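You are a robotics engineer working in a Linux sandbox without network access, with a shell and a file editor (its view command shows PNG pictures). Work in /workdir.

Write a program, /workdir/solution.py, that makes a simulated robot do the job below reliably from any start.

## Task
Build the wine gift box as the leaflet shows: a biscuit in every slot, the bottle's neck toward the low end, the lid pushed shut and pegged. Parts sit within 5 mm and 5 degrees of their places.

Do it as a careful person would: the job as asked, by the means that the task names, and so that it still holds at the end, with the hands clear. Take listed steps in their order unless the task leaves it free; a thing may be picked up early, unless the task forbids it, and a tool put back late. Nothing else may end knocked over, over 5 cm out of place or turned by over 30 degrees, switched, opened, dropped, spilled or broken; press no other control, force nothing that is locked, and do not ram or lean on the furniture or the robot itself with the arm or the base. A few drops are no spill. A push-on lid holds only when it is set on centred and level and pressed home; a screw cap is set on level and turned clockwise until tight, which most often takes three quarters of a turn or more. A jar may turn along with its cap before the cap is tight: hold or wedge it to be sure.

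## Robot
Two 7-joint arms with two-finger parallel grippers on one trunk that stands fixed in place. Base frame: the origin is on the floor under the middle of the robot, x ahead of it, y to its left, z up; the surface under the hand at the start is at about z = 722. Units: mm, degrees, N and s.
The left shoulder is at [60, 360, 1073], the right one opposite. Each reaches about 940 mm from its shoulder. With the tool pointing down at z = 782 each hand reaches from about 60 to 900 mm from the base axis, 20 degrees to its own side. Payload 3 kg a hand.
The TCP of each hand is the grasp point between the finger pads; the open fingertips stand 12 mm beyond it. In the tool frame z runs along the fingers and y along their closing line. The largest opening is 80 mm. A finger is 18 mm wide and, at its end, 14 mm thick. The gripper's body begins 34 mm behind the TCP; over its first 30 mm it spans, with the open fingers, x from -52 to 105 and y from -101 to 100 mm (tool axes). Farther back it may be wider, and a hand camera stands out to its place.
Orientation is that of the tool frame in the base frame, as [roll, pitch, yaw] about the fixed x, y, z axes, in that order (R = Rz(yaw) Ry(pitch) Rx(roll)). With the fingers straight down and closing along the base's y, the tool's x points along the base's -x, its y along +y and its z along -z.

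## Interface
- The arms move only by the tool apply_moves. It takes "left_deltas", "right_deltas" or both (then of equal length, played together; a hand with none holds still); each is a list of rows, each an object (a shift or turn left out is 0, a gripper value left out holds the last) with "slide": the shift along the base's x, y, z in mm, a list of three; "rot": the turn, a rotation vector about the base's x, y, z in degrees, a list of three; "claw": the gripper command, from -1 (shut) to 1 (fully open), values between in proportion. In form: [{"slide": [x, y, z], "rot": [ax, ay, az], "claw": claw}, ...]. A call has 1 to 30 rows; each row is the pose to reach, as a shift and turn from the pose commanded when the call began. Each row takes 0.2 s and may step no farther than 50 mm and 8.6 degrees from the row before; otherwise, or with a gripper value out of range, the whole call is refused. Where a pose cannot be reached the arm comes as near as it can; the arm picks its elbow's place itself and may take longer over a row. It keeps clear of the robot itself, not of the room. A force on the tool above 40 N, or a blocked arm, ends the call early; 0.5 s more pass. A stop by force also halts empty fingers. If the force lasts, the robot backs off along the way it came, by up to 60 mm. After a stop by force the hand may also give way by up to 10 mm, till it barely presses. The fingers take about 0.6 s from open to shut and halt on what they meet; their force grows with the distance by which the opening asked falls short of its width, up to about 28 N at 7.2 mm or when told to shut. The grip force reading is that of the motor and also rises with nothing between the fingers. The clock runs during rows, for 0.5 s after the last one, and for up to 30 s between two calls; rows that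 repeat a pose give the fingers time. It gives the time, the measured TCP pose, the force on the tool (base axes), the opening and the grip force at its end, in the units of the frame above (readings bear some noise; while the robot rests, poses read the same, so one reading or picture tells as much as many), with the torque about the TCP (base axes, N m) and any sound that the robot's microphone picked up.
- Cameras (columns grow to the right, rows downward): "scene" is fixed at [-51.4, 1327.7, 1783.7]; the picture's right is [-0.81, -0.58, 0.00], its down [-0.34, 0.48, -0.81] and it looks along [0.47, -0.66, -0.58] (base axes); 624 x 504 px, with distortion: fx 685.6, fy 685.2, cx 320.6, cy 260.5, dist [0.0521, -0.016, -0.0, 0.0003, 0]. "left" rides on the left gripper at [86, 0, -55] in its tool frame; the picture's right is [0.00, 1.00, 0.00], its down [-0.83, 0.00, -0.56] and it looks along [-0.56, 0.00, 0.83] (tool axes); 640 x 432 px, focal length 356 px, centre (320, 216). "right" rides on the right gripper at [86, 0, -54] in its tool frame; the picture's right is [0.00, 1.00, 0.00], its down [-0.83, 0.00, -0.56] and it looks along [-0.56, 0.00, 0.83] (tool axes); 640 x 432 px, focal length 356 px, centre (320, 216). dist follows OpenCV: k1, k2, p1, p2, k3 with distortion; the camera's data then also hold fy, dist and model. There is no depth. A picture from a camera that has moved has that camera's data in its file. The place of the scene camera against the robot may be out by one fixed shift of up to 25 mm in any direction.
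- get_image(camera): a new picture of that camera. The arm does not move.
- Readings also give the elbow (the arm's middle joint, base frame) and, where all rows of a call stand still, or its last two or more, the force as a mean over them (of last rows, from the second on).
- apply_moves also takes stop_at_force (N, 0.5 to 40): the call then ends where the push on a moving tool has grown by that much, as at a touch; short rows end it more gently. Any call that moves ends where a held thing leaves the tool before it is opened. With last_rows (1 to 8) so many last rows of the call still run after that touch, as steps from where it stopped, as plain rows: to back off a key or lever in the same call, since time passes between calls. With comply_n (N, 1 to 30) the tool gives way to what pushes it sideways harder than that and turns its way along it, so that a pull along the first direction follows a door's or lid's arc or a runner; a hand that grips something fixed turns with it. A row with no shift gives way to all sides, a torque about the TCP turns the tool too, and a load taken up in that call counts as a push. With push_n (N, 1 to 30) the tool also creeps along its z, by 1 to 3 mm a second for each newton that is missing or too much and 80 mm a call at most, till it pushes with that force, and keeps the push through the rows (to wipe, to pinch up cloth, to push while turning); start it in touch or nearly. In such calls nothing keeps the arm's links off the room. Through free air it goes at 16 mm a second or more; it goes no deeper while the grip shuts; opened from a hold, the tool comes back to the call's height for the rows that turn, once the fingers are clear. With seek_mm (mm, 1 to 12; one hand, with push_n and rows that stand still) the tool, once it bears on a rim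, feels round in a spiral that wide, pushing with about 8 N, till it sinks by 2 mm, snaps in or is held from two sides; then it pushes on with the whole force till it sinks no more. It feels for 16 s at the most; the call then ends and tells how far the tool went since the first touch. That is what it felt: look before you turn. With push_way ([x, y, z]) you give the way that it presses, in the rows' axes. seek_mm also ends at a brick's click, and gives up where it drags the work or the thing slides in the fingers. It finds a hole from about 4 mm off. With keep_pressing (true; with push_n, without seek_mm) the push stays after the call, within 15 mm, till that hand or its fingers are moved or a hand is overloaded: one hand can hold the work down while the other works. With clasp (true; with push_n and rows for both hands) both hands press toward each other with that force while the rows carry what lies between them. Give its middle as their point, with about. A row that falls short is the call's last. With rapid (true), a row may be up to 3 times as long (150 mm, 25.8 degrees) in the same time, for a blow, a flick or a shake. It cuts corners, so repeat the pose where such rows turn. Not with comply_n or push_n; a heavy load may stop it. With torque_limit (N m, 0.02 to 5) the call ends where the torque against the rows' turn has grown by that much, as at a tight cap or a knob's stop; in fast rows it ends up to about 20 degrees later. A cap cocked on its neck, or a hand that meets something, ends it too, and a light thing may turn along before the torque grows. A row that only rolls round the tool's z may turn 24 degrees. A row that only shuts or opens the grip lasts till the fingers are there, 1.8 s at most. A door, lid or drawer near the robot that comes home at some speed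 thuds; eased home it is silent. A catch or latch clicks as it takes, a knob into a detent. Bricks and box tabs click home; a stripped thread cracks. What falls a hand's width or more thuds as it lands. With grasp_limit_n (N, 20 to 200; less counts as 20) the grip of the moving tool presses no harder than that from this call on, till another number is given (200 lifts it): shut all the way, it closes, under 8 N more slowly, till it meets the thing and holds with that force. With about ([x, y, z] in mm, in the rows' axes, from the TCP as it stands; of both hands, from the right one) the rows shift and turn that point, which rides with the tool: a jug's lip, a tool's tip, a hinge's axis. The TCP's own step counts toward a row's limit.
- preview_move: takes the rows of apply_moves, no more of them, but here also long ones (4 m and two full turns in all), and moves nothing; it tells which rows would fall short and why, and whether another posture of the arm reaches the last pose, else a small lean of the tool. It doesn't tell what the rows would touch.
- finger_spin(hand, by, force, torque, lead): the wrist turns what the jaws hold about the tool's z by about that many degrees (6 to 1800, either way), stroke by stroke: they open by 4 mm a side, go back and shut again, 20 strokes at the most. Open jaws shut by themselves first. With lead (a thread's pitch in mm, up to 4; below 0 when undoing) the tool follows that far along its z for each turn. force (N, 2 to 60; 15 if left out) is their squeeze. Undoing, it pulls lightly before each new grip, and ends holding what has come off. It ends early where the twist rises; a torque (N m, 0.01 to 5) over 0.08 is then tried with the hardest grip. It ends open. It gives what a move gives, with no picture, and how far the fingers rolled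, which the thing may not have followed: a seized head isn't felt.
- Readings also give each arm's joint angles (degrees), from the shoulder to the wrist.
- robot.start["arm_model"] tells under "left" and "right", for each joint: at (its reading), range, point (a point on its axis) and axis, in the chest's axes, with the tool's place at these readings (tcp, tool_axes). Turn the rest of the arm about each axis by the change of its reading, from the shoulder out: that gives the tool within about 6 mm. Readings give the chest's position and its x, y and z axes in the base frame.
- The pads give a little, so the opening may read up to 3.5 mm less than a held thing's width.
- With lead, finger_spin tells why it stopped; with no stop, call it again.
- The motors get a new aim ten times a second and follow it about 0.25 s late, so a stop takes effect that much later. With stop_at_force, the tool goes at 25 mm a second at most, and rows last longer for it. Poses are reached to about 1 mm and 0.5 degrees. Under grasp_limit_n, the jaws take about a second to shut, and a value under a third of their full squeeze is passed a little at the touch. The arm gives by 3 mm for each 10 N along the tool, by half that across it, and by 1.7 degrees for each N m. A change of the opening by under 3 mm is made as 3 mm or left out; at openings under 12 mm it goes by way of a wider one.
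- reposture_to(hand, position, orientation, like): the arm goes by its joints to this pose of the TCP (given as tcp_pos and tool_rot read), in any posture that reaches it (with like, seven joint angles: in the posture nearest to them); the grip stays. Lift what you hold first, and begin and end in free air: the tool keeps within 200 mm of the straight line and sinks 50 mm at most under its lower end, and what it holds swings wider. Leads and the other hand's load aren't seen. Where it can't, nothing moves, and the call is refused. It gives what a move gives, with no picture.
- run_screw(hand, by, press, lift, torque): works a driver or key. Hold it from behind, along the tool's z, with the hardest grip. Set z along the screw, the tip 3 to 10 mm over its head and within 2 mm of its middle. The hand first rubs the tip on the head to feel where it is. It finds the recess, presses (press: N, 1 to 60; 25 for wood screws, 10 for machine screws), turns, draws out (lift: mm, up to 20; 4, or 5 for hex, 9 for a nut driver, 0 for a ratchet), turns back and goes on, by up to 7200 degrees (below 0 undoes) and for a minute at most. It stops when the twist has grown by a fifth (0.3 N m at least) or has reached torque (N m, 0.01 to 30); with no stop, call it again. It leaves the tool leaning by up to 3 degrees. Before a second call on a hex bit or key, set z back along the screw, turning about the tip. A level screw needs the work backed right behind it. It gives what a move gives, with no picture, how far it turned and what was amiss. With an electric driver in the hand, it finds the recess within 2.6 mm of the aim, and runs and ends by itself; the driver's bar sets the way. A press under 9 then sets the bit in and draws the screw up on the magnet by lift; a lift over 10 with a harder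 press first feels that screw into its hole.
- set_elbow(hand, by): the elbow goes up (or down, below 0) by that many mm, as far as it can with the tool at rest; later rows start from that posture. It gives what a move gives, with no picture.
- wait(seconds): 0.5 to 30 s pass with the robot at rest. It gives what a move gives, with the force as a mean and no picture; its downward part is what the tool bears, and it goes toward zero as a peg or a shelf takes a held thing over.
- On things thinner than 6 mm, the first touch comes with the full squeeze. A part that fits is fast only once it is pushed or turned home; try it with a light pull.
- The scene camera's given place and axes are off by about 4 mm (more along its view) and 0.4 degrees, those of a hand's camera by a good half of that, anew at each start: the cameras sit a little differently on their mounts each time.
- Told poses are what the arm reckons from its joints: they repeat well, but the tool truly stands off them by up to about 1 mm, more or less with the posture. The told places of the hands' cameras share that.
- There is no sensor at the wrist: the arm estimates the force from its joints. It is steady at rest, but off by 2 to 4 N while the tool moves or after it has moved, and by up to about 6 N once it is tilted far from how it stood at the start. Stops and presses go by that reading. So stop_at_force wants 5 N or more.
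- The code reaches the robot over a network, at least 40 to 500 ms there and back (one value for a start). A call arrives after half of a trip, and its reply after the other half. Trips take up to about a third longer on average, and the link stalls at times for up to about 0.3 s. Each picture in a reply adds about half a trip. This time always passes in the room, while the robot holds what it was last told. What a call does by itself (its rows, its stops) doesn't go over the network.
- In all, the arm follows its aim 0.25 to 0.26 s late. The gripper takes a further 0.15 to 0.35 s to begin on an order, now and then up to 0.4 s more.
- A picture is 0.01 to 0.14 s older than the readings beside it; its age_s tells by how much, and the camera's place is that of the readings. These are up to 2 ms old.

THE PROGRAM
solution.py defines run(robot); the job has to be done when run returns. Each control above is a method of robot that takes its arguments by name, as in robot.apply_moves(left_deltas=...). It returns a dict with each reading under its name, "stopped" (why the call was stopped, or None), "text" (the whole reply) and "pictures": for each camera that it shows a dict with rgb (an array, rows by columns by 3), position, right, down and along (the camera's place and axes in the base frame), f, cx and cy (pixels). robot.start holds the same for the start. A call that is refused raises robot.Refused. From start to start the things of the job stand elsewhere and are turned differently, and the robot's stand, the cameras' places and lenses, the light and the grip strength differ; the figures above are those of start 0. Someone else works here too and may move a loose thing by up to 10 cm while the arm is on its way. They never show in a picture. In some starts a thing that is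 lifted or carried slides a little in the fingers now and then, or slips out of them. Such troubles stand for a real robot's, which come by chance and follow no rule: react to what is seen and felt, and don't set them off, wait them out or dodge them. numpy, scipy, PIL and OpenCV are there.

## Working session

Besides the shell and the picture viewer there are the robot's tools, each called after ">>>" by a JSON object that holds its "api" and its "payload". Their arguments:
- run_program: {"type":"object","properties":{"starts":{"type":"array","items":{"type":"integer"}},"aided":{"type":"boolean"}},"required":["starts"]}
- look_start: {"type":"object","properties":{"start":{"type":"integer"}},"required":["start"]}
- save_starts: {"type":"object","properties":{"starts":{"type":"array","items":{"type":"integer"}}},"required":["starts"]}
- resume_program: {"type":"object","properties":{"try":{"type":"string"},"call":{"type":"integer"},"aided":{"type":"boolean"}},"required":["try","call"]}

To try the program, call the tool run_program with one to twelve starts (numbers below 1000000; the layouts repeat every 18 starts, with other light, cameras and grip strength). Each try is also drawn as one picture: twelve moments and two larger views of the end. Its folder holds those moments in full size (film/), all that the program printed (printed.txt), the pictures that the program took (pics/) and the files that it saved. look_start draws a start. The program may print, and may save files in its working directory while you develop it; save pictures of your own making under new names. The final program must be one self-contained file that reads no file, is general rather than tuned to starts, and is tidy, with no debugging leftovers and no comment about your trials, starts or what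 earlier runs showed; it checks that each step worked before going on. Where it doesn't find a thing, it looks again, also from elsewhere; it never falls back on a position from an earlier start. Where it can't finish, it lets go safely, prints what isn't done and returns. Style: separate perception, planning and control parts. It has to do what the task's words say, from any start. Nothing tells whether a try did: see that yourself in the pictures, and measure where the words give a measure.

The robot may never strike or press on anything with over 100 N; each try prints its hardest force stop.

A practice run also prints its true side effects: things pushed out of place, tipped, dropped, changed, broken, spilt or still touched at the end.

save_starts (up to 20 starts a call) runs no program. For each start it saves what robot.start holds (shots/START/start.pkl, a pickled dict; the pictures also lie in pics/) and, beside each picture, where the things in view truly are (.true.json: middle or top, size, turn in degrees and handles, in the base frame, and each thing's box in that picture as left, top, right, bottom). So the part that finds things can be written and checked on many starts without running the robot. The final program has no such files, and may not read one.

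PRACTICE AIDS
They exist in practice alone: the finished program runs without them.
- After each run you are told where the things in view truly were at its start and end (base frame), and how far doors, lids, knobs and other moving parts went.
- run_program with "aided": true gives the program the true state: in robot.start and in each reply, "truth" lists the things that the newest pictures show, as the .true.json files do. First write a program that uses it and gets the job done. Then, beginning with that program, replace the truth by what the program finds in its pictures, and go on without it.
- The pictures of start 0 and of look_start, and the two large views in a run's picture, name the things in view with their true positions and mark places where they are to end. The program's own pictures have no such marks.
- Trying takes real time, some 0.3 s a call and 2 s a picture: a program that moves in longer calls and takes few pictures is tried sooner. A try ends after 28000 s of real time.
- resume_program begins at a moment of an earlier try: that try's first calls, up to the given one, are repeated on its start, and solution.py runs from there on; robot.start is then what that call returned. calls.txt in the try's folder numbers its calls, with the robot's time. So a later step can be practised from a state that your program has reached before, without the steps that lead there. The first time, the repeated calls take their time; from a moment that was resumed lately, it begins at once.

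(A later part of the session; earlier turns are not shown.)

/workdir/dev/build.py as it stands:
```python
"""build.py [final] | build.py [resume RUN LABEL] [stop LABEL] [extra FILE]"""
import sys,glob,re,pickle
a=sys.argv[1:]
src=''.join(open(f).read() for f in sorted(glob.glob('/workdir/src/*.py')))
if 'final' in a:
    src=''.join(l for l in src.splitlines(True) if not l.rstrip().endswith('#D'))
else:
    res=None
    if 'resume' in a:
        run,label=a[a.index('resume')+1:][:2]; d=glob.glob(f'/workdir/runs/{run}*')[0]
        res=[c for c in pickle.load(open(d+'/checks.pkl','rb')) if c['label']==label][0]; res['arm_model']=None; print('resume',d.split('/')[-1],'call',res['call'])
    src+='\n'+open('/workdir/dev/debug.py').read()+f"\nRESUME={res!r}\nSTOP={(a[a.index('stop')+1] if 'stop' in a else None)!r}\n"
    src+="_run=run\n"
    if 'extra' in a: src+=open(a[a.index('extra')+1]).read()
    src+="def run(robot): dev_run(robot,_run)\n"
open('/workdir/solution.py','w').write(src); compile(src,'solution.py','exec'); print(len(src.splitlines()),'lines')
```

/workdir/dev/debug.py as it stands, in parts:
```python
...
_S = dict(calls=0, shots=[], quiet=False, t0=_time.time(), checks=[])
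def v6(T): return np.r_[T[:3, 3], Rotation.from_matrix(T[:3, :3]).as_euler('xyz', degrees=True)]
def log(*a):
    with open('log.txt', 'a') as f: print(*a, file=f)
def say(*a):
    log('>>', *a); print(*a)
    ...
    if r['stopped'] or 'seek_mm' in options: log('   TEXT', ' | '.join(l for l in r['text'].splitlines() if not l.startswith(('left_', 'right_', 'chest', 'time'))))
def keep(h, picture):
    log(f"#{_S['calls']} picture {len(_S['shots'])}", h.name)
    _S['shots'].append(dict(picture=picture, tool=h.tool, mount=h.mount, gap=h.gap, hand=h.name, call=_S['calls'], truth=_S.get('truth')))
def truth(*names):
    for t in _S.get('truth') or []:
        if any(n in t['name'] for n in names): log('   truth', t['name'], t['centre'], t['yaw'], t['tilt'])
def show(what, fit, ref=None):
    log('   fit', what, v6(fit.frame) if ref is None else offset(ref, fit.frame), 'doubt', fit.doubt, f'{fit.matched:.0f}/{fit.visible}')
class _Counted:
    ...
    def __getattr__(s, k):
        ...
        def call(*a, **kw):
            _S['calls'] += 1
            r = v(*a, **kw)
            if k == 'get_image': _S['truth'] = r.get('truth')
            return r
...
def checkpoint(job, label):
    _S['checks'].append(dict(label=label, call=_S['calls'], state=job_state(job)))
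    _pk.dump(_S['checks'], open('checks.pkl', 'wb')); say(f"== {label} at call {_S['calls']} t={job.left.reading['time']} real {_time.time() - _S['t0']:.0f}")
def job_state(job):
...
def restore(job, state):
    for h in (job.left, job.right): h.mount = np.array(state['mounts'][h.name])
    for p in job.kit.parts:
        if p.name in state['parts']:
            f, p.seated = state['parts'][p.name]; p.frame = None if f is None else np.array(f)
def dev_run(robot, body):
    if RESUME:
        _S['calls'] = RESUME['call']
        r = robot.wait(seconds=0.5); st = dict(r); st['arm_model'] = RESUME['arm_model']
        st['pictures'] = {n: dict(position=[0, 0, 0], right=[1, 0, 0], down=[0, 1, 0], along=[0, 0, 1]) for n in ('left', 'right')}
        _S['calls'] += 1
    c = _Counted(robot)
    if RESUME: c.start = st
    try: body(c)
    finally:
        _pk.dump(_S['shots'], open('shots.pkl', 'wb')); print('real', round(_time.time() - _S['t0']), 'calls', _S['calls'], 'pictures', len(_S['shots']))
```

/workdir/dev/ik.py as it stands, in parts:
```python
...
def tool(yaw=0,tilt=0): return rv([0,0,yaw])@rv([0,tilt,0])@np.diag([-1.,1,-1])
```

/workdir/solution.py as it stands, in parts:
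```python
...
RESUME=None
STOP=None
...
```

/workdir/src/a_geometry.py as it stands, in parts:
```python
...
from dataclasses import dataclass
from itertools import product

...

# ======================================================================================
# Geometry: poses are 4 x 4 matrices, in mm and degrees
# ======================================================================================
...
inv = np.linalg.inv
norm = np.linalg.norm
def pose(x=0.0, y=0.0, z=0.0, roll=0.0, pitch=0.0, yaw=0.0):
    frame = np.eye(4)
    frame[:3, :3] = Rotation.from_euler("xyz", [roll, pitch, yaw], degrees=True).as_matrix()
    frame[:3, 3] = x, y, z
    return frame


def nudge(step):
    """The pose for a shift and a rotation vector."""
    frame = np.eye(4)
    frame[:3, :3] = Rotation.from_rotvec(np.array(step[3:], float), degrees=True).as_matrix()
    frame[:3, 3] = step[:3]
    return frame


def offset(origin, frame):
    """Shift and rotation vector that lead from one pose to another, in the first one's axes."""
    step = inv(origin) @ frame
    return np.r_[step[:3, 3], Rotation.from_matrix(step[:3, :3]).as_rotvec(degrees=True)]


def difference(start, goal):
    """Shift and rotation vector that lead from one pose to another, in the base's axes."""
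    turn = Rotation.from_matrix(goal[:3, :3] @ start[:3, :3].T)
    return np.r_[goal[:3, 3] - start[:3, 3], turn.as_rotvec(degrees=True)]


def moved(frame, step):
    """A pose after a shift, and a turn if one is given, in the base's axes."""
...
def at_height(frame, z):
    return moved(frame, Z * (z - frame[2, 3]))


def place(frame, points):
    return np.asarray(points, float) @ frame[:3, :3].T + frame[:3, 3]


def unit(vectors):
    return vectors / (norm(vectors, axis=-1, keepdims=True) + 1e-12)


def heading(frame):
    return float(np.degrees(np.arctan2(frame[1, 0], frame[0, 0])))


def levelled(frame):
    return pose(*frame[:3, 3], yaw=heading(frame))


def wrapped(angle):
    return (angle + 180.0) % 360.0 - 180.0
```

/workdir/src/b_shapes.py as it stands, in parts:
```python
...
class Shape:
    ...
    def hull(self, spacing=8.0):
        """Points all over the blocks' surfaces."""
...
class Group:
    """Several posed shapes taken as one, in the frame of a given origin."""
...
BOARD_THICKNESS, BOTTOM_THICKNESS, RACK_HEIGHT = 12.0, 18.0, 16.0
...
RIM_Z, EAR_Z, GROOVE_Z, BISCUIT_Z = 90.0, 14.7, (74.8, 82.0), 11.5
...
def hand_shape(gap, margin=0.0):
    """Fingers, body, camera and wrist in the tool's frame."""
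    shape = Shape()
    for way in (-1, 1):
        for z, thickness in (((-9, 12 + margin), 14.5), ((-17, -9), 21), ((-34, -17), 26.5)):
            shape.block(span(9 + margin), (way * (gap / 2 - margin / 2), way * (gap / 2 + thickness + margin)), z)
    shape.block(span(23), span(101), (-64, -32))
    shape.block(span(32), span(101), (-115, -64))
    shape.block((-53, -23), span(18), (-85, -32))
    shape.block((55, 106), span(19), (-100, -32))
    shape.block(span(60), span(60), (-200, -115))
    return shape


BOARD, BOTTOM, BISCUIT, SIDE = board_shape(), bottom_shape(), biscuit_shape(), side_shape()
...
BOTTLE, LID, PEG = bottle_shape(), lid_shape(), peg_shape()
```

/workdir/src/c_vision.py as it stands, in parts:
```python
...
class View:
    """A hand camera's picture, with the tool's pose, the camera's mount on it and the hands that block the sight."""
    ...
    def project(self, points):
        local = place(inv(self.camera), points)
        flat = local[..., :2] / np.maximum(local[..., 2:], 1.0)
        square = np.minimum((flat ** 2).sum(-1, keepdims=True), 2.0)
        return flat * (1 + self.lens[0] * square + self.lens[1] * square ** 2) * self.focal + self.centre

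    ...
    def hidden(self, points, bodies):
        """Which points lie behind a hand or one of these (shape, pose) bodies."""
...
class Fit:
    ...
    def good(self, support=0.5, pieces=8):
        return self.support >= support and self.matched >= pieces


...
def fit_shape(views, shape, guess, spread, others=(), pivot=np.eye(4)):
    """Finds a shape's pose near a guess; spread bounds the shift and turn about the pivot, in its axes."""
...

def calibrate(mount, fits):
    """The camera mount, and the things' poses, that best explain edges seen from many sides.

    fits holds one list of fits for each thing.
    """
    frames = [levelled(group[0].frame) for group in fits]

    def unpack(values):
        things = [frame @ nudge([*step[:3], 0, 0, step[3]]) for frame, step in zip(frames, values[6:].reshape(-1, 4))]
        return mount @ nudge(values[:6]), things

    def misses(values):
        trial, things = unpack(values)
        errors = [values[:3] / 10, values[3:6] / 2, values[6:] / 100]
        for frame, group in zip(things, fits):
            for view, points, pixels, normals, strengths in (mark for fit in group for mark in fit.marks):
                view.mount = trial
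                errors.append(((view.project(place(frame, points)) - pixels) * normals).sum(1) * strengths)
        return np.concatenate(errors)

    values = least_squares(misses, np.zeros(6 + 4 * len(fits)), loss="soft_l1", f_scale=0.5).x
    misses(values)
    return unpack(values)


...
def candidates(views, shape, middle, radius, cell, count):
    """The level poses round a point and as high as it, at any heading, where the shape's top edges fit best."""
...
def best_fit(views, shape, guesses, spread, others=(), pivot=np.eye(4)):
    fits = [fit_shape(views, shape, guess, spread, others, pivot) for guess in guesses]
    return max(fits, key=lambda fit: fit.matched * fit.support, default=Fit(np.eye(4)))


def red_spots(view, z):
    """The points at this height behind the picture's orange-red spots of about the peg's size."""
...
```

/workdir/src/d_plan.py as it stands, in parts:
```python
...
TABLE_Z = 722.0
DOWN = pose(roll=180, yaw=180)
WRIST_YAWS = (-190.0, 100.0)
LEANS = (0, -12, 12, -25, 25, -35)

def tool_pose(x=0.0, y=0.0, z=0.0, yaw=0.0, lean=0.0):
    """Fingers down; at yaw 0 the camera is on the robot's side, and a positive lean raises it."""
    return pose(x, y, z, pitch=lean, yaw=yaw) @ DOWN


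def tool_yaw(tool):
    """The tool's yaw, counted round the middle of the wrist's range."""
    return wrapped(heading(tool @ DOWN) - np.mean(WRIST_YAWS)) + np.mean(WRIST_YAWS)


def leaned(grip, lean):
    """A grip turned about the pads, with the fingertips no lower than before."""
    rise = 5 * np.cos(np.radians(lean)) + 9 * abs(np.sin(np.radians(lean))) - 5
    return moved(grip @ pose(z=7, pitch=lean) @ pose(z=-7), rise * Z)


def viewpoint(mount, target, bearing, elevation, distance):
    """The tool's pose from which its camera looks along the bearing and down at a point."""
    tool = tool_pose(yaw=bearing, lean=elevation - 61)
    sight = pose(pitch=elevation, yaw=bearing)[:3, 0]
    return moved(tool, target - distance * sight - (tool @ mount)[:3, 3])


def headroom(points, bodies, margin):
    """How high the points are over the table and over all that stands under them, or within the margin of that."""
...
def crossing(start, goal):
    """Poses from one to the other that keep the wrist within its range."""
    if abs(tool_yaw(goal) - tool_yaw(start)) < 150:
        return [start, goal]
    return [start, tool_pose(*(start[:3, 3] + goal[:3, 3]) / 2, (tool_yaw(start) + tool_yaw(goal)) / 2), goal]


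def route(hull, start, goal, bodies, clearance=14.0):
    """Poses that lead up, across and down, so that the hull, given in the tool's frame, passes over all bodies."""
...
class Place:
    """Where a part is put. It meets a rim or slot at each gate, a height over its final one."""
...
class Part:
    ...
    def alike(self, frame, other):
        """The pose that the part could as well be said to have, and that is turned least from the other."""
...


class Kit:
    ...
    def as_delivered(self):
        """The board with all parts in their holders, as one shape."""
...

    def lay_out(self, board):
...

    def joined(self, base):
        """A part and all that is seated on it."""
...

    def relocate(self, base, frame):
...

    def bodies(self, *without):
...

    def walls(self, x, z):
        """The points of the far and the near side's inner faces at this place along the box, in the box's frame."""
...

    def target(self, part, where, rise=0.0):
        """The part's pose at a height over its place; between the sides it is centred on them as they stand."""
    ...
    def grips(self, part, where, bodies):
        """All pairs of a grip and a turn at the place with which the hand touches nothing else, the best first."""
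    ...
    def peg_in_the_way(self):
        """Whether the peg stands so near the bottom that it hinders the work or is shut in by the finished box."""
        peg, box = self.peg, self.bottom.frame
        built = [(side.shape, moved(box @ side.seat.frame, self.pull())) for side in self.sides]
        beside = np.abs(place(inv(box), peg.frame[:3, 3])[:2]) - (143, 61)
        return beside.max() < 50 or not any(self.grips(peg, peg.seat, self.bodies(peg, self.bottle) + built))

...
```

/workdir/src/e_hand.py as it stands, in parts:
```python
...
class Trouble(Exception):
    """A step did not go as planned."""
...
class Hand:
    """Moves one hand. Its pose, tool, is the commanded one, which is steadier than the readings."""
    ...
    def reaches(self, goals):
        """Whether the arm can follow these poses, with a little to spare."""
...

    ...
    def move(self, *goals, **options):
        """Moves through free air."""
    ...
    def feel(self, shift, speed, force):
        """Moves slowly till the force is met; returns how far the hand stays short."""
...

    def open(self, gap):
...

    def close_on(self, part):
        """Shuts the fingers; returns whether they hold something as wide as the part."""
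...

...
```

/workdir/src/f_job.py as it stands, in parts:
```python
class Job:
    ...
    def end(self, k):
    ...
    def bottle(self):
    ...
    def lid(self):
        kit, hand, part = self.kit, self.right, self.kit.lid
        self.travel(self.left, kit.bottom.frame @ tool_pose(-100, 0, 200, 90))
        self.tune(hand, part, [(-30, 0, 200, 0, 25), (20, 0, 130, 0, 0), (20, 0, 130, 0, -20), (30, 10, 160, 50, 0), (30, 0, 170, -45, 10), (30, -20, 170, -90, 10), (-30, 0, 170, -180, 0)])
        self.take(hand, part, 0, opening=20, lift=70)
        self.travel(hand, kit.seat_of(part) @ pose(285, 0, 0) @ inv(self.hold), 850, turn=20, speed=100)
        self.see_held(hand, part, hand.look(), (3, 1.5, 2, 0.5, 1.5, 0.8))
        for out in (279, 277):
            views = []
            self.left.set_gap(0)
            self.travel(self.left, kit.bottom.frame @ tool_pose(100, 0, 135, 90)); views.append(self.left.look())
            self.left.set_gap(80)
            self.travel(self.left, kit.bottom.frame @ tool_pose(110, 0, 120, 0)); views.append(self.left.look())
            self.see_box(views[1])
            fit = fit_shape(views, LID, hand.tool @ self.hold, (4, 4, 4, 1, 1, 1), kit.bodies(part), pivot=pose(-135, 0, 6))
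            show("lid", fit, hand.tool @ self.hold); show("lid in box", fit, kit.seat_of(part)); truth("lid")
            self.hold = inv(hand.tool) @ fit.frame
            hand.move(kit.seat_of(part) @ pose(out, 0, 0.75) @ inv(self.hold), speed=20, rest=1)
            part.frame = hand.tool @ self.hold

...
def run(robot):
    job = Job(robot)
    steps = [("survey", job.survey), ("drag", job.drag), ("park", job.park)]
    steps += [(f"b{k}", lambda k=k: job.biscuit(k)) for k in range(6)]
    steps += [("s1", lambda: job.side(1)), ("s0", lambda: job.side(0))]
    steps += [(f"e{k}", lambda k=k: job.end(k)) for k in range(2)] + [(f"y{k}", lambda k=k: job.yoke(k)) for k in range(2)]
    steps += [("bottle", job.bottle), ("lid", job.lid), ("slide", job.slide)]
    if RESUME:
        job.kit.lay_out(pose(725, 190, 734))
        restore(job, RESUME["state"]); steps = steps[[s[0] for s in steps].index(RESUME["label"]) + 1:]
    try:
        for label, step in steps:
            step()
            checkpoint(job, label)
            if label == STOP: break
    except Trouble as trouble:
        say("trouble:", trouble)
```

```bash
cd /workdir && python3 - <<'EOF'
p='/workdir/src/d_plan.py'; s=open(p).read()
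s=s.replace("LEANS = (0, -12, 12, -25, 25, -35)","LEANS = (0, -12, 12, -25, 25, -33, 33)")
s=s.replace("return beside.max() < 50 or not any(self.grips(peg, peg.seat, self.bodies(peg, self.bottle) + built))","return beside.max() < 50 or not any(self.grips(peg, peg.seat, [(BOARD, self.board.frame), *built]))")
open(p,'w').write(s)
p='/workdir/src/b_shapes.py'; s=open(p).read()
s=s.replace("(-64, -32))","(-70, -32))").replace("(-115, -64))","(-115, -70))")
open(p,'w').write(s)
EOF
cat > src/f_eyes.py <<'EOF'
# ======================================================================================
# Control: both arms, and looking with their cameras
# ======================================================================================

SHOULDERS = {"left": np.array([60.0, 360.0, 1073.0]), "right": np.array([60.0, -360.0, 1073.0])}
RESTS = {"left": tool_pose(480, 420, 1000), "right": tool_pose(480, -300, 1000, yaw=30)}
OVERVIEWS = [tool_pose(640, y, 1030, lean=12) for y in (450, 30, 240, -200, 680)]
CALIBRATION_VIEWS = [(0, 70, 230), (0, 56, 170), (0, 35, 200), (45, 60, 190), (85, 60, 190), (85, 80, 200),
                     (-45, 60, 190), (-90, 40, 200), (-90, 65, 190), (-150, 75, 220)]


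class Arms:
    """Moves the hands over the kit and keeps what is known of the kit up to date."""

    def __init__(self, robot):
        self.left, self.right = Hand(robot, "left"), Hand(robot, "right")
        self.kit = Kit()

    def path(self, hand, start, goal, gap=0.0):
        return route(hand.hull(gap), start, goal, self.kit.bodies(hand.load))

    def travel(self, hand, goal, gap=None):
        pace = dict(speed=130, turn=25) if hand.load and hand.load.width > 17 else {}
        hand.move(*self.path(hand, hand.tool, goal, gap or 0.0), gap=gap, rest=2, **pace)

    def retire(self, hand):
        if norm(difference(hand.tool, RESTS[hand.name])) > 10:
            self.travel(hand, RESTS[hand.name])

    def face(self, hand, target, bearing, elevation, distance):
        """Turns a camera on a point; returns whether the arm reaches so far."""
        goal = viewpoint(hand.mount, target, bearing, elevation, distance)
        goal = moved(goal, Z * max(0, 15 - headroom(place(goal, hand.hull(80)), self.kit.bodies(), 10)))
        if not (WRIST_YAWS[0] < tool_yaw(goal) < WRIST_YAWS[1] and hand.reaches(self.path(hand, hand.tool, goal))):
            return False
        self.travel(hand, goal, gap=80)
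        return True

    def look(self, hand):
        picture = hand.picture()
        keep(self, hand, picture)  #D
        hands = [(hand_shape(each.gap, margin=2), each.tool) for each in (self.left, self.right)]
        return View(picture, hand.tool, hand.mount, hands)

    def look_round(self, target, distance):
        """Pictures of a point by the left camera, from one side after another."""
        bearing = np.degrees(np.arctan2(*(target - SHOULDERS["left"])[1::-1]))
        for turn, elevations in ((0, (65, 45)), (50, (60, 45)), (-50, (60, 45)), (90, (75,)), (-90, (75,))):
            if any(self.face(self.left, target, bearing + turn, elevation, distance) for elevation in elevations):
                yield self.look(self.left)

    def survey(self):
        """Finds the board, the bottom and the peg, and calibrates the left camera on the bottom."""
        kit, hand = self.kit, self.left
        self.retire(self.right)
        views, delivered = [], kit.as_delivered()
        for goal in OVERVIEWS:
            hand.move(at_height(hand.tool, max(hand.tool[2, 3], 1000)), goal, rest=2)
            views.append(self.look(hand))
            if len(views) > 1:
                guesses = candidates(views, delivered, (650, 150, TABLE_Z + BOARD_THICKNESS), 400, 5, 2)
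                fit = best_fit(views, delivered, guesses, (10, 10, 10, 0, 0, 2))
                show("kit", fit)  #D
                if fit.good(0.45, 200):
                    break
        else:
            raise Trouble("the parts board was not found")
        kit.lay_out(fit.frame)
        if not self.refit(kit.bottom, views, (8, 8, 6, 0, 0, 3)):
            self.find(kit.bottom)
        views += self.calibrate()
        for view in views:
            view.mount = hand.mount
        bottom = kit.bottom.frame
        kit.lay_out(fit_shape(views, delivered, fit.frame, (10, 10, 10, 0, 0, 1)).frame)
        kit.bottom.frame = bottom
        log("board", v6(kit.board.frame), "bottom", v6(bottom), "mount", v6(hand.mount))  #D
        self.find_peg(views)

    def calibrate(self):
        bottom, hand = self.kit.bottom, self.left
        middle = bottom.frame[:3, 3] - 20 * X
        views = [self.look(hand) for angles in CALIBRATION_VIEWS if self.face(hand, middle, *angles)]
        for spread in ((10, 10, 10, 0.6, 0.6, 2), (2, 2, 2, 0.3, 0.3, 0.5)):
            fits = [fit_shape([view], BOTTOM, bottom.frame, spread, self.kit.bodies(bottom)) for view in views]
            fits = [fit for fit in fits if fit.good(0.6, 30)]
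            if len(fits) < 5:
                raise Trouble("the bottom was not seen well enough")
            hand.mount, bottom.frame = calibrate(hand.mount, fits)
            for view in views:
                view.mount = hand.mount
        for fit in fits: show("cal", fit, bottom.frame)  #D
        return views

    def refit(self, part, views, spread):
        """Fits a part, with all that is seated on it, near where it is thought to be."""
        members = self.kit.joined(part)
        whole = Group([(member.shape, member.frame) for member in members], part.frame)
        fit = fit_shape(views, whole, part.frame, spread, self.kit.bodies(*members))
        show(part.name, fit, part.frame); truth(part.name.split()[-1] if part is not self.kit.biscuits else "")  #D
        if fit.good():
            self.kit.relocate(part, fit.frame)
        return fit.good()

    def register(self, view, base, spread):
        """Corrects a view's camera so that it sees the base where that is thought to be."""
        members = self.kit.joined(base)
        whole = Group([(member.shape, member.frame) for member in members], base.frame)
        fit = fit_shape([view], whole, base.frame, (spread, spread, spread, 0.6, 0.6, 0.6), self.kit.bodies(*members))
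        show("register", fit, base.frame)  #D
        if fit.good(0.4, 25):
            view.mount = inv(view.tool) @ base.frame @ inv(fit.frame) @ view.camera
        return fit.good(0.4, 25)

    def find(self, part):
        """Looks for a part that is not where it was thought to be."""
        kit = self.kit
        self.retire(self.right)
        if part is kit.peg:
            return self.find_peg([])
        members = kit.joined(part)
        whole = Group([(member.shape, member.frame) for member in members], part.frame)
        others, views = kit.bodies(*members), []
        for view in self.look_round(part.frame[:3, 3], 330):
            views.append(view)
            guesses = [guess for guess in candidates(views, whole, part.frame[:3, 3], 140, 2.5, 16)
                       if headroom(place(guess, part.shape.hull()), others, -1) > -13]
            fit = best_fit(views, whole, guesses, (5, 5, 4, 0, 0, 3), others)
            show("find " + part.name, fit)  #D
            if len(views) > 1 and fit.good(0.6, 16):
                return kit.relocate(part, part.alike(fit.frame, part.frame))
        raise Trouble(f"the {part.name} was not found")

    def find_peg(self, views):
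        """Picks the peg out by its colour, and measures it from near by."""
        kit, hand, peg = self.kit, self.left, self.kit.peg
        height = kit.board.frame[2, 3]
        for goal in [None, *OVERVIEWS] if views else OVERVIEWS:
            if goal is not None:
                self.travel(hand, goal, gap=80)
                views = [self.look(hand)]
            spots = [spot for view in views for spot in red_spots(view, height + 24)
                     if not view.hidden(spot[None], [(BOTTLE, kit.bottle.frame)])[0]]
            while spots:
                spot = max(spots, key=lambda one: sum(norm(one - other) < 20 for other in spots))
                middle = np.median([other for other in spots if norm(spot - other) < 20], axis=0)
                spots = [other for other in spots if norm(spot - other) >= 20]
                near = list(islice(self.look_round(middle, 170), 2))
                guesses = [pose(*seen[:2], z) for z in (height, TABLE_Z) for view in near
                           for seen in red_spots(view, z + 24) if norm(seen - middle) < 40]
                fit = best_fit(near, PEG, guesses, (5, 5, 4, 0, 0, 0), kit.bodies(peg))
                show("peg", fit); truth("peg")  #D
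                if fit.good(0.55, 12):
                    peg.frame = fit.frame
                    return
        raise Trouble("the peg was not found")


EOF
cat > src/g_job.py <<'EOF'
# ======================================================================================
# Control: the job
# ======================================================================================

HOVER, PAST_GATE = 5.0, 5.0
DODGES = ((0, 0), (0, 0), (0.7, 0.5), (-0.7, -0.5), (0.7, -0.5), (-0.7, 0.5))


class Job(Arms):
    def choose_grip(self, hand, part, where):
        """The best grip that is clear and in reach both here and at the part's place."""
        kit = self.kit
        for grip, turn in islice(kit.grips(part, where, kit.bodies(part)), 60):
            taking, leaving = part.frame @ grip, kit.target(part, where, where.release) @ pose(yaw=turn) @ grip
            above = [moved(frame, 100 * Z) for frame in (taking, leaving)]
            if hand.reaches([*crossing(hand.tool, above[0])[1:], taking, *crossing(*above), leaving]):
                return grip, turn
        raise Trouble(f"no way to take the {part.name}")

    def grasp(self, hand, part, grip):
        """Looks at the part from just above and shuts the fingers on it; returns whether they hold it."""
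        for _ in range(3):
            guess = part.frame
            self.travel(hand, moved(guess @ grip, 35 * Z), gap=part.opening)
            if not self.refit(part, [self.look(hand)], (5, 5, 1.5, 0, 0, 0 if part is self.kit.peg else 3)):
                return False
            if norm(offset(guess, part.frame)) < 3.5:
                break
        goal = part.frame @ grip
        hand.move(moved(goal, 16 * Z), speed=80)
        if hand.feel(-16 * Z, 25, 12) < 2 and hand.close_on(part):
            return True
        hand.open(part.opening)
        hand.move(moved(goal, 40 * Z), speed=60)
        return False

    def pick(self, hand, part, where):
        """Takes a part up; returns the turn with which it is to go into its place."""
        for _ in range(3):
            grip, turn = self.choose_grip(hand, part, where)
            log("grip", part.name, v6(part.frame @ grip @ DOWN), turn)  #D
            if self.grasp(hand, part, grip):
                part.seated = False
                hand.move(moved(hand.tool, 25 * Z), speed=50)
                return turn
            self.find(part)
        raise Trouble(f"the {part.name} could not be taken")

    def post_watch(self, target):
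        """Points the right camera at the face of a part that the left hand holds over its place."""
        across = heading(self.left.tool @ DOWN)
        bearing = min((wrapped(across + turn) for turn in (-90, 90)), key=lambda angle: abs(angle - 55))
        bearing += np.clip(55 - bearing, -12, 28)
        return any(self.face(self.right, target, bearing + turn, 24, distance)
                   for distance in (290, 340) for turn in (0, -15))

    def watch(self, part, where, watched):
        """Measures the place and the part in the left hand; returns the pictures."""
        hand, views = self.left, [self.look(self.left)]
        if not self.refit(where.base, views, (5, 5, 1.5, 0, 0, 2)):
            raise Trouble(f"the {where.base.name} is not where it was")
        if watched:
            view = self.look(self.right)
            if self.register(view, where.base, 9):
                self.right.mount = view.mount
                views.append(view)
        self.see_load(hand, views)
        return views

    def see_load(self, hand, views):
        """Measures how the part sits in the fingers, between whose pads it may slide and turn."""
        part, others = hand.load, self.kit.bodies(hand.load)
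        spread = (4, 1.5, 4, 0.3, 4, 0.8) if len(views) > 1 else (1.5, 1.5, 1, 0.2, 0.5, 0.8)
        fit = fit_shape(views, part.shape, part.frame, spread, others, inv(hand.hold))
        if len(views) > 1 and not fit.good(0.7):
            guesses = [hand.tool @ pose(pitch=pitch) @ hand.hold for pitch in (0, -8, 8, -16, 16)]
            wide = best_fit(views, part.shape, guesses, (12, 1.5, 12, 0.3, 5, 0.8), others, inv(hand.hold))
            fit = wide if wide.matched > 1.15 * fit.matched else fit
        log("   held", offset(hand.tool, fit.frame @ inv(hand.hold)), fit.doubt, f"{fit.matched:.0f}/{fit.visible}"); truth(part.name.split()[-1])  #D
        if fit.good(0.4):
            part.frame, hand.hold = fit.frame, inv(hand.tool) @ fit.frame

    def see_sides(self, views):
        for side in self.kit.sides:
            self.refit(side, views, (3, 1, 0.5, 1.5, 0.2, 0.5))

    def insert(self, part, where, turn):
        """Carries the part in the left hand to its place and lowers it in, past each rim or slot."""
        kit, hand = self.kit, self.left

        def tool_at(rise, dodge=(0, 0)):
            return kit.target(part, where, rise) @ pose(*dodge, yaw=turn) @ inv(hand.hold)

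        def lower(rise, speed):
            return hand.feel(Z * (tool_at(rise)[2, 3] - hand.tool[2, 3]), speed, 8)

        self.travel(hand, tool_at(max(where.gates, default=0) + HOVER + 10))
        watched = where.watched and self.post_watch(place(kit.target(part, where, where.gates[0]), 15 * Z))
        for gate in where.gates:
            for dodge in DODGES:
                for _ in range(3):
                    views = self.watch(part, where, watched)
                    if gate == RIM_Z:
                        self.see_sides(views)
                    goal = tool_at(gate + HOVER, dodge)
                    miss = difference(hand.tool, goal)
                    log("   miss", miss)  #D
                    hand.move(at_height(goal, max(goal[2, 3], hand.tool[2, 3])), speed=30, rest=1)
                    if miss[2] < -1.5:
                        lower(gate + HOVER, 25)
                    if norm(miss) < 3:
                        break
                before = hand.hold
                through = lower(gate - PAST_GATE, 12) < 2.5
                if through and watched:
                    self.watch(part, where, watched)
                    slip = offset(before, hand.hold)
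                    through = norm(slip[:3]) < 1.8 and norm(slip[3:]) < 1.3
                if through:
                    break
                say("   caught", part.name, gate)  #D
                hand.move(at_height(hand.tool, tool_at(gate + HOVER + 3)[2, 3]), speed=30, rest=1)
            else:
                raise Trouble(f"the {part.name} does not go in")
        if not where.gates:
            self.watch(part, where, False)
            lower(4, 25)
        short = lower(where.release if where.release > 3 else max(where.release, 0) - 1.5 * (where.release == 0), 15)
        log("   short", short)  #D
        hand.open(part.letting_go)
        part.frame = kit.target(part, where) @ pose(yaw=turn)
        hand.move(moved(hand.tool, (50 + where.release) * Z), speed=70, gap=None, rest=2)
        return watched

    def sits_well(self, part, where, watched):
        """Looks whether a part that was let go is in its place."""
        views = [self.look(self.left)]
        self.refit(where.base, views, (5, 5, 1.5, 0, 0, 2))
        if watched:
            view = self.look(self.right)
            views += [view] * self.register(view, where.base, 5)
            self.retire(self.right)
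        goal = part.alike(self.kit.target(part, where), part.frame)
        fit = fit_shape(views, part.shape, goal, (4, 3, 4, 2, 2, 2 * (part is not self.kit.peg)), self.kit.bodies(part))
        show("seated " + part.name, fit, goal); truth(part.name.split()[-1])  #D
        error = offset(goal, fit.frame)
        part.frame = goal
        return fit.good(0.4, 6) and norm(error[:3]) < 4 and norm(error[3:]) < 3.5

    def put(self, part, where):
        watched = self.insert(part, where, self.pick(self.left, part, where))
        if not self.sits_well(part, where, watched):
            say("   not seated", part.name)  #D
        part.seated = where is part.seat

    def clear_the_way(self):
        """Puts the peg in its holder if it hinders, and sets the near side down where it leaves room for the hand."""
        kit = self.kit
        if kit.peg_in_the_way():
            self.put(kit.peg, kit.peg_holder)
        self.put(kit.sides[1], kit.parking[0])

    def pull_bottom(self):
        """Draws the loose bottom near with the open fingers behind its far edge."""
        kit, hand = self.kit, self.left
        for _ in range(3):
            if norm(kit.pull()) < 3:
                return
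            hook = tool_pose(-12, 76, 3, 90, -15)
            self.travel(hand, moved(kit.bottom.frame @ hook, 40 * Z), gap=80)
            self.refit(kit.bottom, [self.look(hand)], (5, 5, 1.5, 0, 0, 2))
            pull = kit.pull()
            hand.move(moved(kit.bottom.frame @ hook, 15 * Z), speed=80)
            hand.feel(-15 * Z, 25, 12)
            hand.feel(pull + 6.5 * unit(pull), 20, 15)
            hand.move(moved(hand.tool, -5 * unit(pull)), moved(hand.tool, 50 * Z - 5 * unit(pull)), speed=80)
            kit.relocate(kit.bottom, moved(kit.bottom.frame, pull))
            self.face(hand, kit.bottom.frame[:3, 3], 0, 60, 200)
            if not self.refit(kit.bottom, [self.look(hand)], (10, 10, 1.5, 0, 0, 4)):
                self.find(kit.bottom)

    def see_lid(self):
        """Measures the lid against the box from two sides; returns how far it is from shut, in the box's axes."""
        kit, hand, lid = self.kit, self.left, self.kit.lid
        along, views = heading(kit.bottom.frame), []
        for x, y, z, yaw, lean in ((55, 0, 140, 0, -10), (90, -50, 140, 90, -10))[::1 if self.odd else -1]:
            self.travel(hand, kit.bottom.frame @ tool_pose(x, y, z, yaw, lean), gap=80)
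            view = self.look(hand)
            if not views:
                self.refit(kit.bottom, [view], (5, 5, 1.5, 0, 0, 2))
            views += [view] * self.register(view, kit.bottom, 3)
        self.odd = not self.odd
        self.see_sides(views)
        fit = fit_shape(views, LID, lid.frame, (5, 5, 5, 1, 1.5, 1.5), kit.bodies(lid), pose(-135, 0, 6))
        show("lid", fit, lid.frame); truth("lid")  #D
        if not fit.good():
            raise Trouble("the lid is not seen")
        lid.frame = fit.frame
        log("   lid in box", offset(kit.target(lid, lid.seat), lid.frame))  #D
        return offset(kit.target(lid, lid.seat), lid.frame)

    def start_lid(self):
        """Takes the lid with the right hand and feeds it into the grooves from the low end."""
        kit, hand, lid = self.kit, self.right, self.kit.lid
        self.odd = True
        entry = 143 + 135 - lid.seat.frame[0, 3]
        self.retire(self.left)
        self.pick(hand, lid, Place(kit.bottom, lid.seat.frame @ pose(entry)))

        def tool_at(depth, dodge=(0, 0)):
            far, near = kit.walls(143, GROOVE_Z[0])
            return kit.target(lid, lid.seat) @ pose(entry - depth, (far[1] + near[1]) / 2 + dodge[0], 0.6 + dodge[1]) @ inv(hand.hold)

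        self.travel(hand, tool_at(-14))
        for dodge in DODGES:
            for _ in range(3):
                self.see_lid()
                hand.hold = inv(hand.tool) @ lid.frame
                miss = difference(hand.tool, tool_at(-5, dodge))
                log("   miss", miss)  #D
                hand.move(tool_at(-5, dodge), speed=20, rest=1)
                if norm(miss) < 2.5:
                    break
            short = hand.feel(-12 * kit.bottom.frame[:3, 0], 10, 7)
            depth = entry - self.see_lid()[0]
            log("   short", short, "depth", depth)  #D
            if short < 2.5 and depth > 5:
                break
            hand.move(tool_at(-7), speed=20, rest=1)
        else:
            raise Trouble("the lid does not go into its grooves")
        self.retire(self.left)
        hand.feel(-(118 - depth) * kit.bottom.frame[:3, 0], 25, 10)
        hand.open(lid.opening)
        hand.move(moved(hand.tool, 50 * Z), speed=70)
        self.retire(hand)

    def shut_lid(self):
        kit, hand, lid = self.kit, self.left, self.kit.lid
        for _ in range(4):
            out = self.see_lid()[0]
            if abs(out) < 1:
                lid.seated = True
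                return
            for lean in (0, 12, 25):
                goal = levelled(lid.frame) @ leaned(tool_pose(22, 0, 21, 180), lean)
                if hand.reaches([*self.path(hand, hand.tool, goal)]):
                    break
            self.travel(hand, moved(goal, 20 * Z), gap=lid.opening)
            hand.feel(-20 * Z, 25, 12)
            if hand.close_on(lid):
                log("   short", hand.feel(-out * kit.bottom.frame[:3, 0], 25, 12))
            hand.open(lid.opening)
            hand.move(moved(hand.tool, 40 * Z), speed=70)
        raise Trouble("the lid does not shut")

    def steps(self):
        kit = self.kit
        return [("survey", self.survey), ("clear", self.clear_the_way), ("pull", self.pull_bottom),
                *[(part.name, lambda part=part: self.put(part, part.seat)) for part in kit.order[:-2]],
                ("start_lid", self.start_lid), ("shut_lid", self.shut_lid), ("peg", lambda: self.put(kit.peg, kit.peg.seat)),
                ("end", lambda: self.retire(self.left))]


def run(robot):
    job = Job(robot)
    steps = job.steps()
    if RESUME:
        restore(job, RESUME["state"]); job.odd = True; steps = steps[[s[0].replace(" ", "_") for s in steps].index(RESUME["label"]) + 1:]
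    try:
        for label, step in steps:
            step()
            checkpoint(job, label.replace(" ", "_"))
            if label.replace(" ", "_") == STOP: break
    except Trouble as trouble:
        say("trouble:", trouble)
EOF
rm src/f_job.py
python3 - <<'EOF'
p='/workdir/src/a_geometry.py'; s=open(p).read()
s=s.replace("from itertools import product","from itertools import islice, product"); open(p,'w').write(s)
p='/workdir/src/c_vision.py'; s=open(p).read()
a=s.index("def calibrate(mount, fits):"); b=s.index("# ======================================================================================\n# Perception: searching")
s=s[:a]+'''def calibrate(mount, fits):
    """The camera's mount, and the pose of a level thing, that best explain its edges as seen from many sides."""
    frame = levelled(fits[0].frame)

    def unpack(values):
        return mount @ nudge(values[:6]), frame @ pose(*values[6:9], yaw=values[9])

    def misses(values):
        trial, thing = unpack(values)
        errors = [values[:3] / 10, values[3:6] / 2]
        for view, points, pixels, normals, strengths in (mark for fit in fits for mark in fit.marks):
            view.mount = trial
            errors.append(((view.project(place(thing, points)) - pixels) * normals).sum(1) * strengths)
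        return np.concatenate(errors)

    return unpack(least_squares(misses, np.zeros(10), loss="soft_l1", f_scale=0.5).x)


'''+s[b:]
open(p,'w').write(s)
p='/workdir/dev/debug.py'; s=open(p).read()
s=s.replace("def keep(h, picture):","def keep(arms, h, picture):").replace("gap=h.gap, hand=h.name,","gap=h.gap, hands=[(x.gap,x.tool) for x in (arms.left,arms.right)], frames={p.name:p.frame for p in arms.kit.parts}, hand=h.name,")
s=s.replace("""    for t in _S.get('truth') or []:
        if any(n in t['name'] for n in names): log('   truth', t['name'], t['centre'], t['yaw'], t['tilt'])""","""    T = [t for t in _S.get('truth') or [] if any(n in t['name'] or (n.isdigit() and 'biscuit' in t['name']) for n in names)]
    if T: log('   truth', *[(*[int(c) for c in t['centre']], int(t['yaw']), t['tilt']) for t in T])""")
s=s.replace("""say(f"== {label} at call""","""log(f"== {label} at call""")
s=s.replace("""            _S['calls'] += 1
            r = v(*a, **kw)""","""            _S['calls'] += 1
            r = v(*a, **kw)
            if k == 'preview_move' and 'short' in r['text']: log('   preview', r['text'][:130])""")
s=s.replace("""    try: body(c)
    finally:""","""    try: body(c)
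    except Exception:
        import traceback; say(traceback.format_exc()[-900:])
    finally:""")
open(p,'w').write(s)
EOF
cat runs/011_start2/calls.txt | head -20; python3 dev/build.py
```

```text
1 3.0 s apply_moves
2 5.8 s apply_moves
3 5.8 s get_image
4 9.3 s apply_moves
5 9.3 s get_image
6 12.6 s apply_moves
7 12.6 s get_image
8 12.8 s preview_move
9 12.8 s preview_move
10 12.9 s preview_move
11 13.0 s preview_move
1424 lines
```

```bash
cd /workdir && python3 - <<'EOF'
p='/workdir/src/g_job.py'; s=open(p).read()
s=s.replace('''        if not where.gates:
            self.watch(part, where, False)
            lower(4, 25)
        short = lower(where.release if where.release > 3 else max(where.release, 0) - 1.5 * (where.release == 0), 15)
''','''        short = lower(where.release or (-1.5 if where.gates else -3), 15)
''')
open(p,'w').write(s)
EOF
python3 dev/build.py
```

```text
1421 lines
```

>>> {"api": "run_program", "payload": {"starts": [1,2], "aided": true}}

```text
start 1: the program ran to its end; ended at 264 s after 200 calls; force stops 1, the hardest at 40 N; side effects: none; picture: runs/012_start1/film.png
truly, at the start (base frame, mm): beech biscuit middle [675.0, 305.0, 749.0], turned 0.0 degrees; beech biscuit middle [675.0, 271.0, 749.0], turned 0.0 degrees; beech biscuit middle [675.0, 237.0, 749.0], turned 0.0 degrees; beech biscuit middle [675.0, 203.0, 749.0], turned 0.0 degrees; beech biscuit middle [675.0, 169.0, 749.0], turned 0.0 degrees; beech biscuit middle [675.0, 135.0, 749.0], turned 0.0 degrees; trimmed box side middle [725.0, 384.0, 779.0], turned 0.0 degrees; trimmed box side middle [725.0, 439.0, 779.0], turned 0.0 degrees; tall box end middle [650.0, 498.0, 779.0], turned 0.0 degrees; low box end middle [800.0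, 498.0, 771.0], turned 0.0 degrees; walnut body yoke middle [650.0, 555.0, 754.0], turned 0.0 degrees; walnut neck yoke middle [800.0, 555.0, 761.0], turned 0.0 degrees; small wine bottle middle [725.0, -25.0, 769.0], turned 0.0 degrees; thin pine lid middle [725.0, -145.0, 759.0], turned 0.0 degrees; red lid peg middle [569.0, 295.0, 750.0], turned 144.0 degrees
truly, at the end (base frame, mm): beech biscuit middle [676.0, 305.0, 749.0], turned 0.0 degrees; beech biscuit middle [776.0, 325.0, 751.0], turned 1.0 degrees; beech biscuit middle [830.0, 275.0, 751.0], turned 91.0 degrees; beech biscuit middle [724.0, 104.0, 751.0], turned -89.0 degrees; beech biscuit middle [778.0, 54.0, 751.0], turned 0.0 degrees; beech biscuit middle [831.0, 105.0, 751.0], turned -89.0 degrees; trimmed box side middle [679.0, 669.0, 767.0], turned 0.0 degrees; trimmed box side middle [725.0, 438.0, 779.0], turned 0.0 degrees; tall box end middle [650.0, 498.0, 779.0], turned 0.0 degrees; low box end middle [800.0, 498.0, 771.0], turned 0.0 degrees; walnut body yoke middle [650.0, 555.0, 754.0], turned 0.0 degrees; walnut neck yoke middle [800.0, 555.0, 761.0], turned 0.0 degrees; small wine bottle middle [725.0, -25.0, 769.0], turned 0.0 degrees; thin pine lid middle [725.0, -145.0, 759.0], turned 0.0 degrees; red lid peg middle [569.0, 295.0, 750.0], turned 144.0 degrees; gift box parts board middle [725.0, 190.0, 743.0], turned -90.0 degrees
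trouble: no way to take the biscuit 6
real 246 calls 200 pictures 44

start 2: the program ran to its end; ended at 71 s after 103 calls; force stops 0; side effects: none; picture: runs/012_start2/film.png
truly, at the start (base frame, mm): beech biscuit middle [675.0, 305.0, 749.0], turned 0.0 degrees; beech biscuit middle [675.0, 271.0, 749.0], turned 0.0 degrees; beech biscuit middle [675.0, 237.0, 749.0], turned 0.0 degrees; beech biscuit middle [675.0, 203.0, 749.0], turned 0.0 degrees; beech biscuit middle [675.0, 169.0, 749.0], turned 0.0 degrees; beech biscuit middle [675.0, 135.0, 749.0], turned 0.0 degrees; trimmed box side middle [725.0, 384.0, 779.0], turned 0.0 degrees; trimmed box side middle [725.0, 439.0, 779.0], turned 0.0 degrees; tall box end middle [650.0, 498.0, 779.0], turned 0.0 degrees; low box end middle [800.0, 498.0, 771.0], turned 0.0 degrees; walnut body yoke middle [650.0, 555.0, 754.0], turned 0.0 degrees; walnut neck yoke middle [800.0, 555.0, 761.0], turned 0.0 degrees; small wine bottle middle [725.0, -25.0, 769.0], turned 0.0 degrees; thin pine lid middle [725.0, -145.0, 759.0], turned 0.0 degrees; red lid peg middle [883.0, 151.0, 750.0], turned 0.0 degrees
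truly, at the end (base frame, mm): beech biscuit middle [675.0, 305.0, 749.0], turned 0.0 degrees; beech biscuit middle [675.0, 271.0, 749.0], turned 0.0 degrees; beech biscuit middle [675.0, 237.0, 749.0], turned 0.0 degrees; beech biscuit middle [675.0, 203.0, 749.0], turned 0.0 degrees; beech biscuit middle [675.0, 169.0, 749.0], turned 0.0 degrees; beech biscuit middle [675.0, 135.0, 749.0], turned 0.0 degrees; trimmed box side middle [725.0, 384.0, 779.0], turned 0.0 degrees; trimmed box side middle [725.0, 439.0, 779.0], turned 0.0 degrees; tall box end middle [650.0, 498.0, 779.0], turned 0.0 degrees; low box end middle [800.0, 498.0, 771.0], turned 0.0 degrees; walnut body yoke middle [650.0, 555.0, 754.0], turned 0.0 degrees; walnut neck yoke middle [800.0, 555.0, 761.0], turned 0.0 degrees; small wine bottle middle [725.0, -25.0, 769.0], turned 0.0 degrees; thin pine lid middle [725.0, -145.0, 759.0], turned 0.0 degrees; red lid peg middle [883.0, 151.0, 750.0], turned 0.0 degrees; slotted box bottom middle [800.0, 190.0, 743.0], turned -90.0 degrees
trouble: no way to take the peg
real 86 calls 103 pictures 14
```

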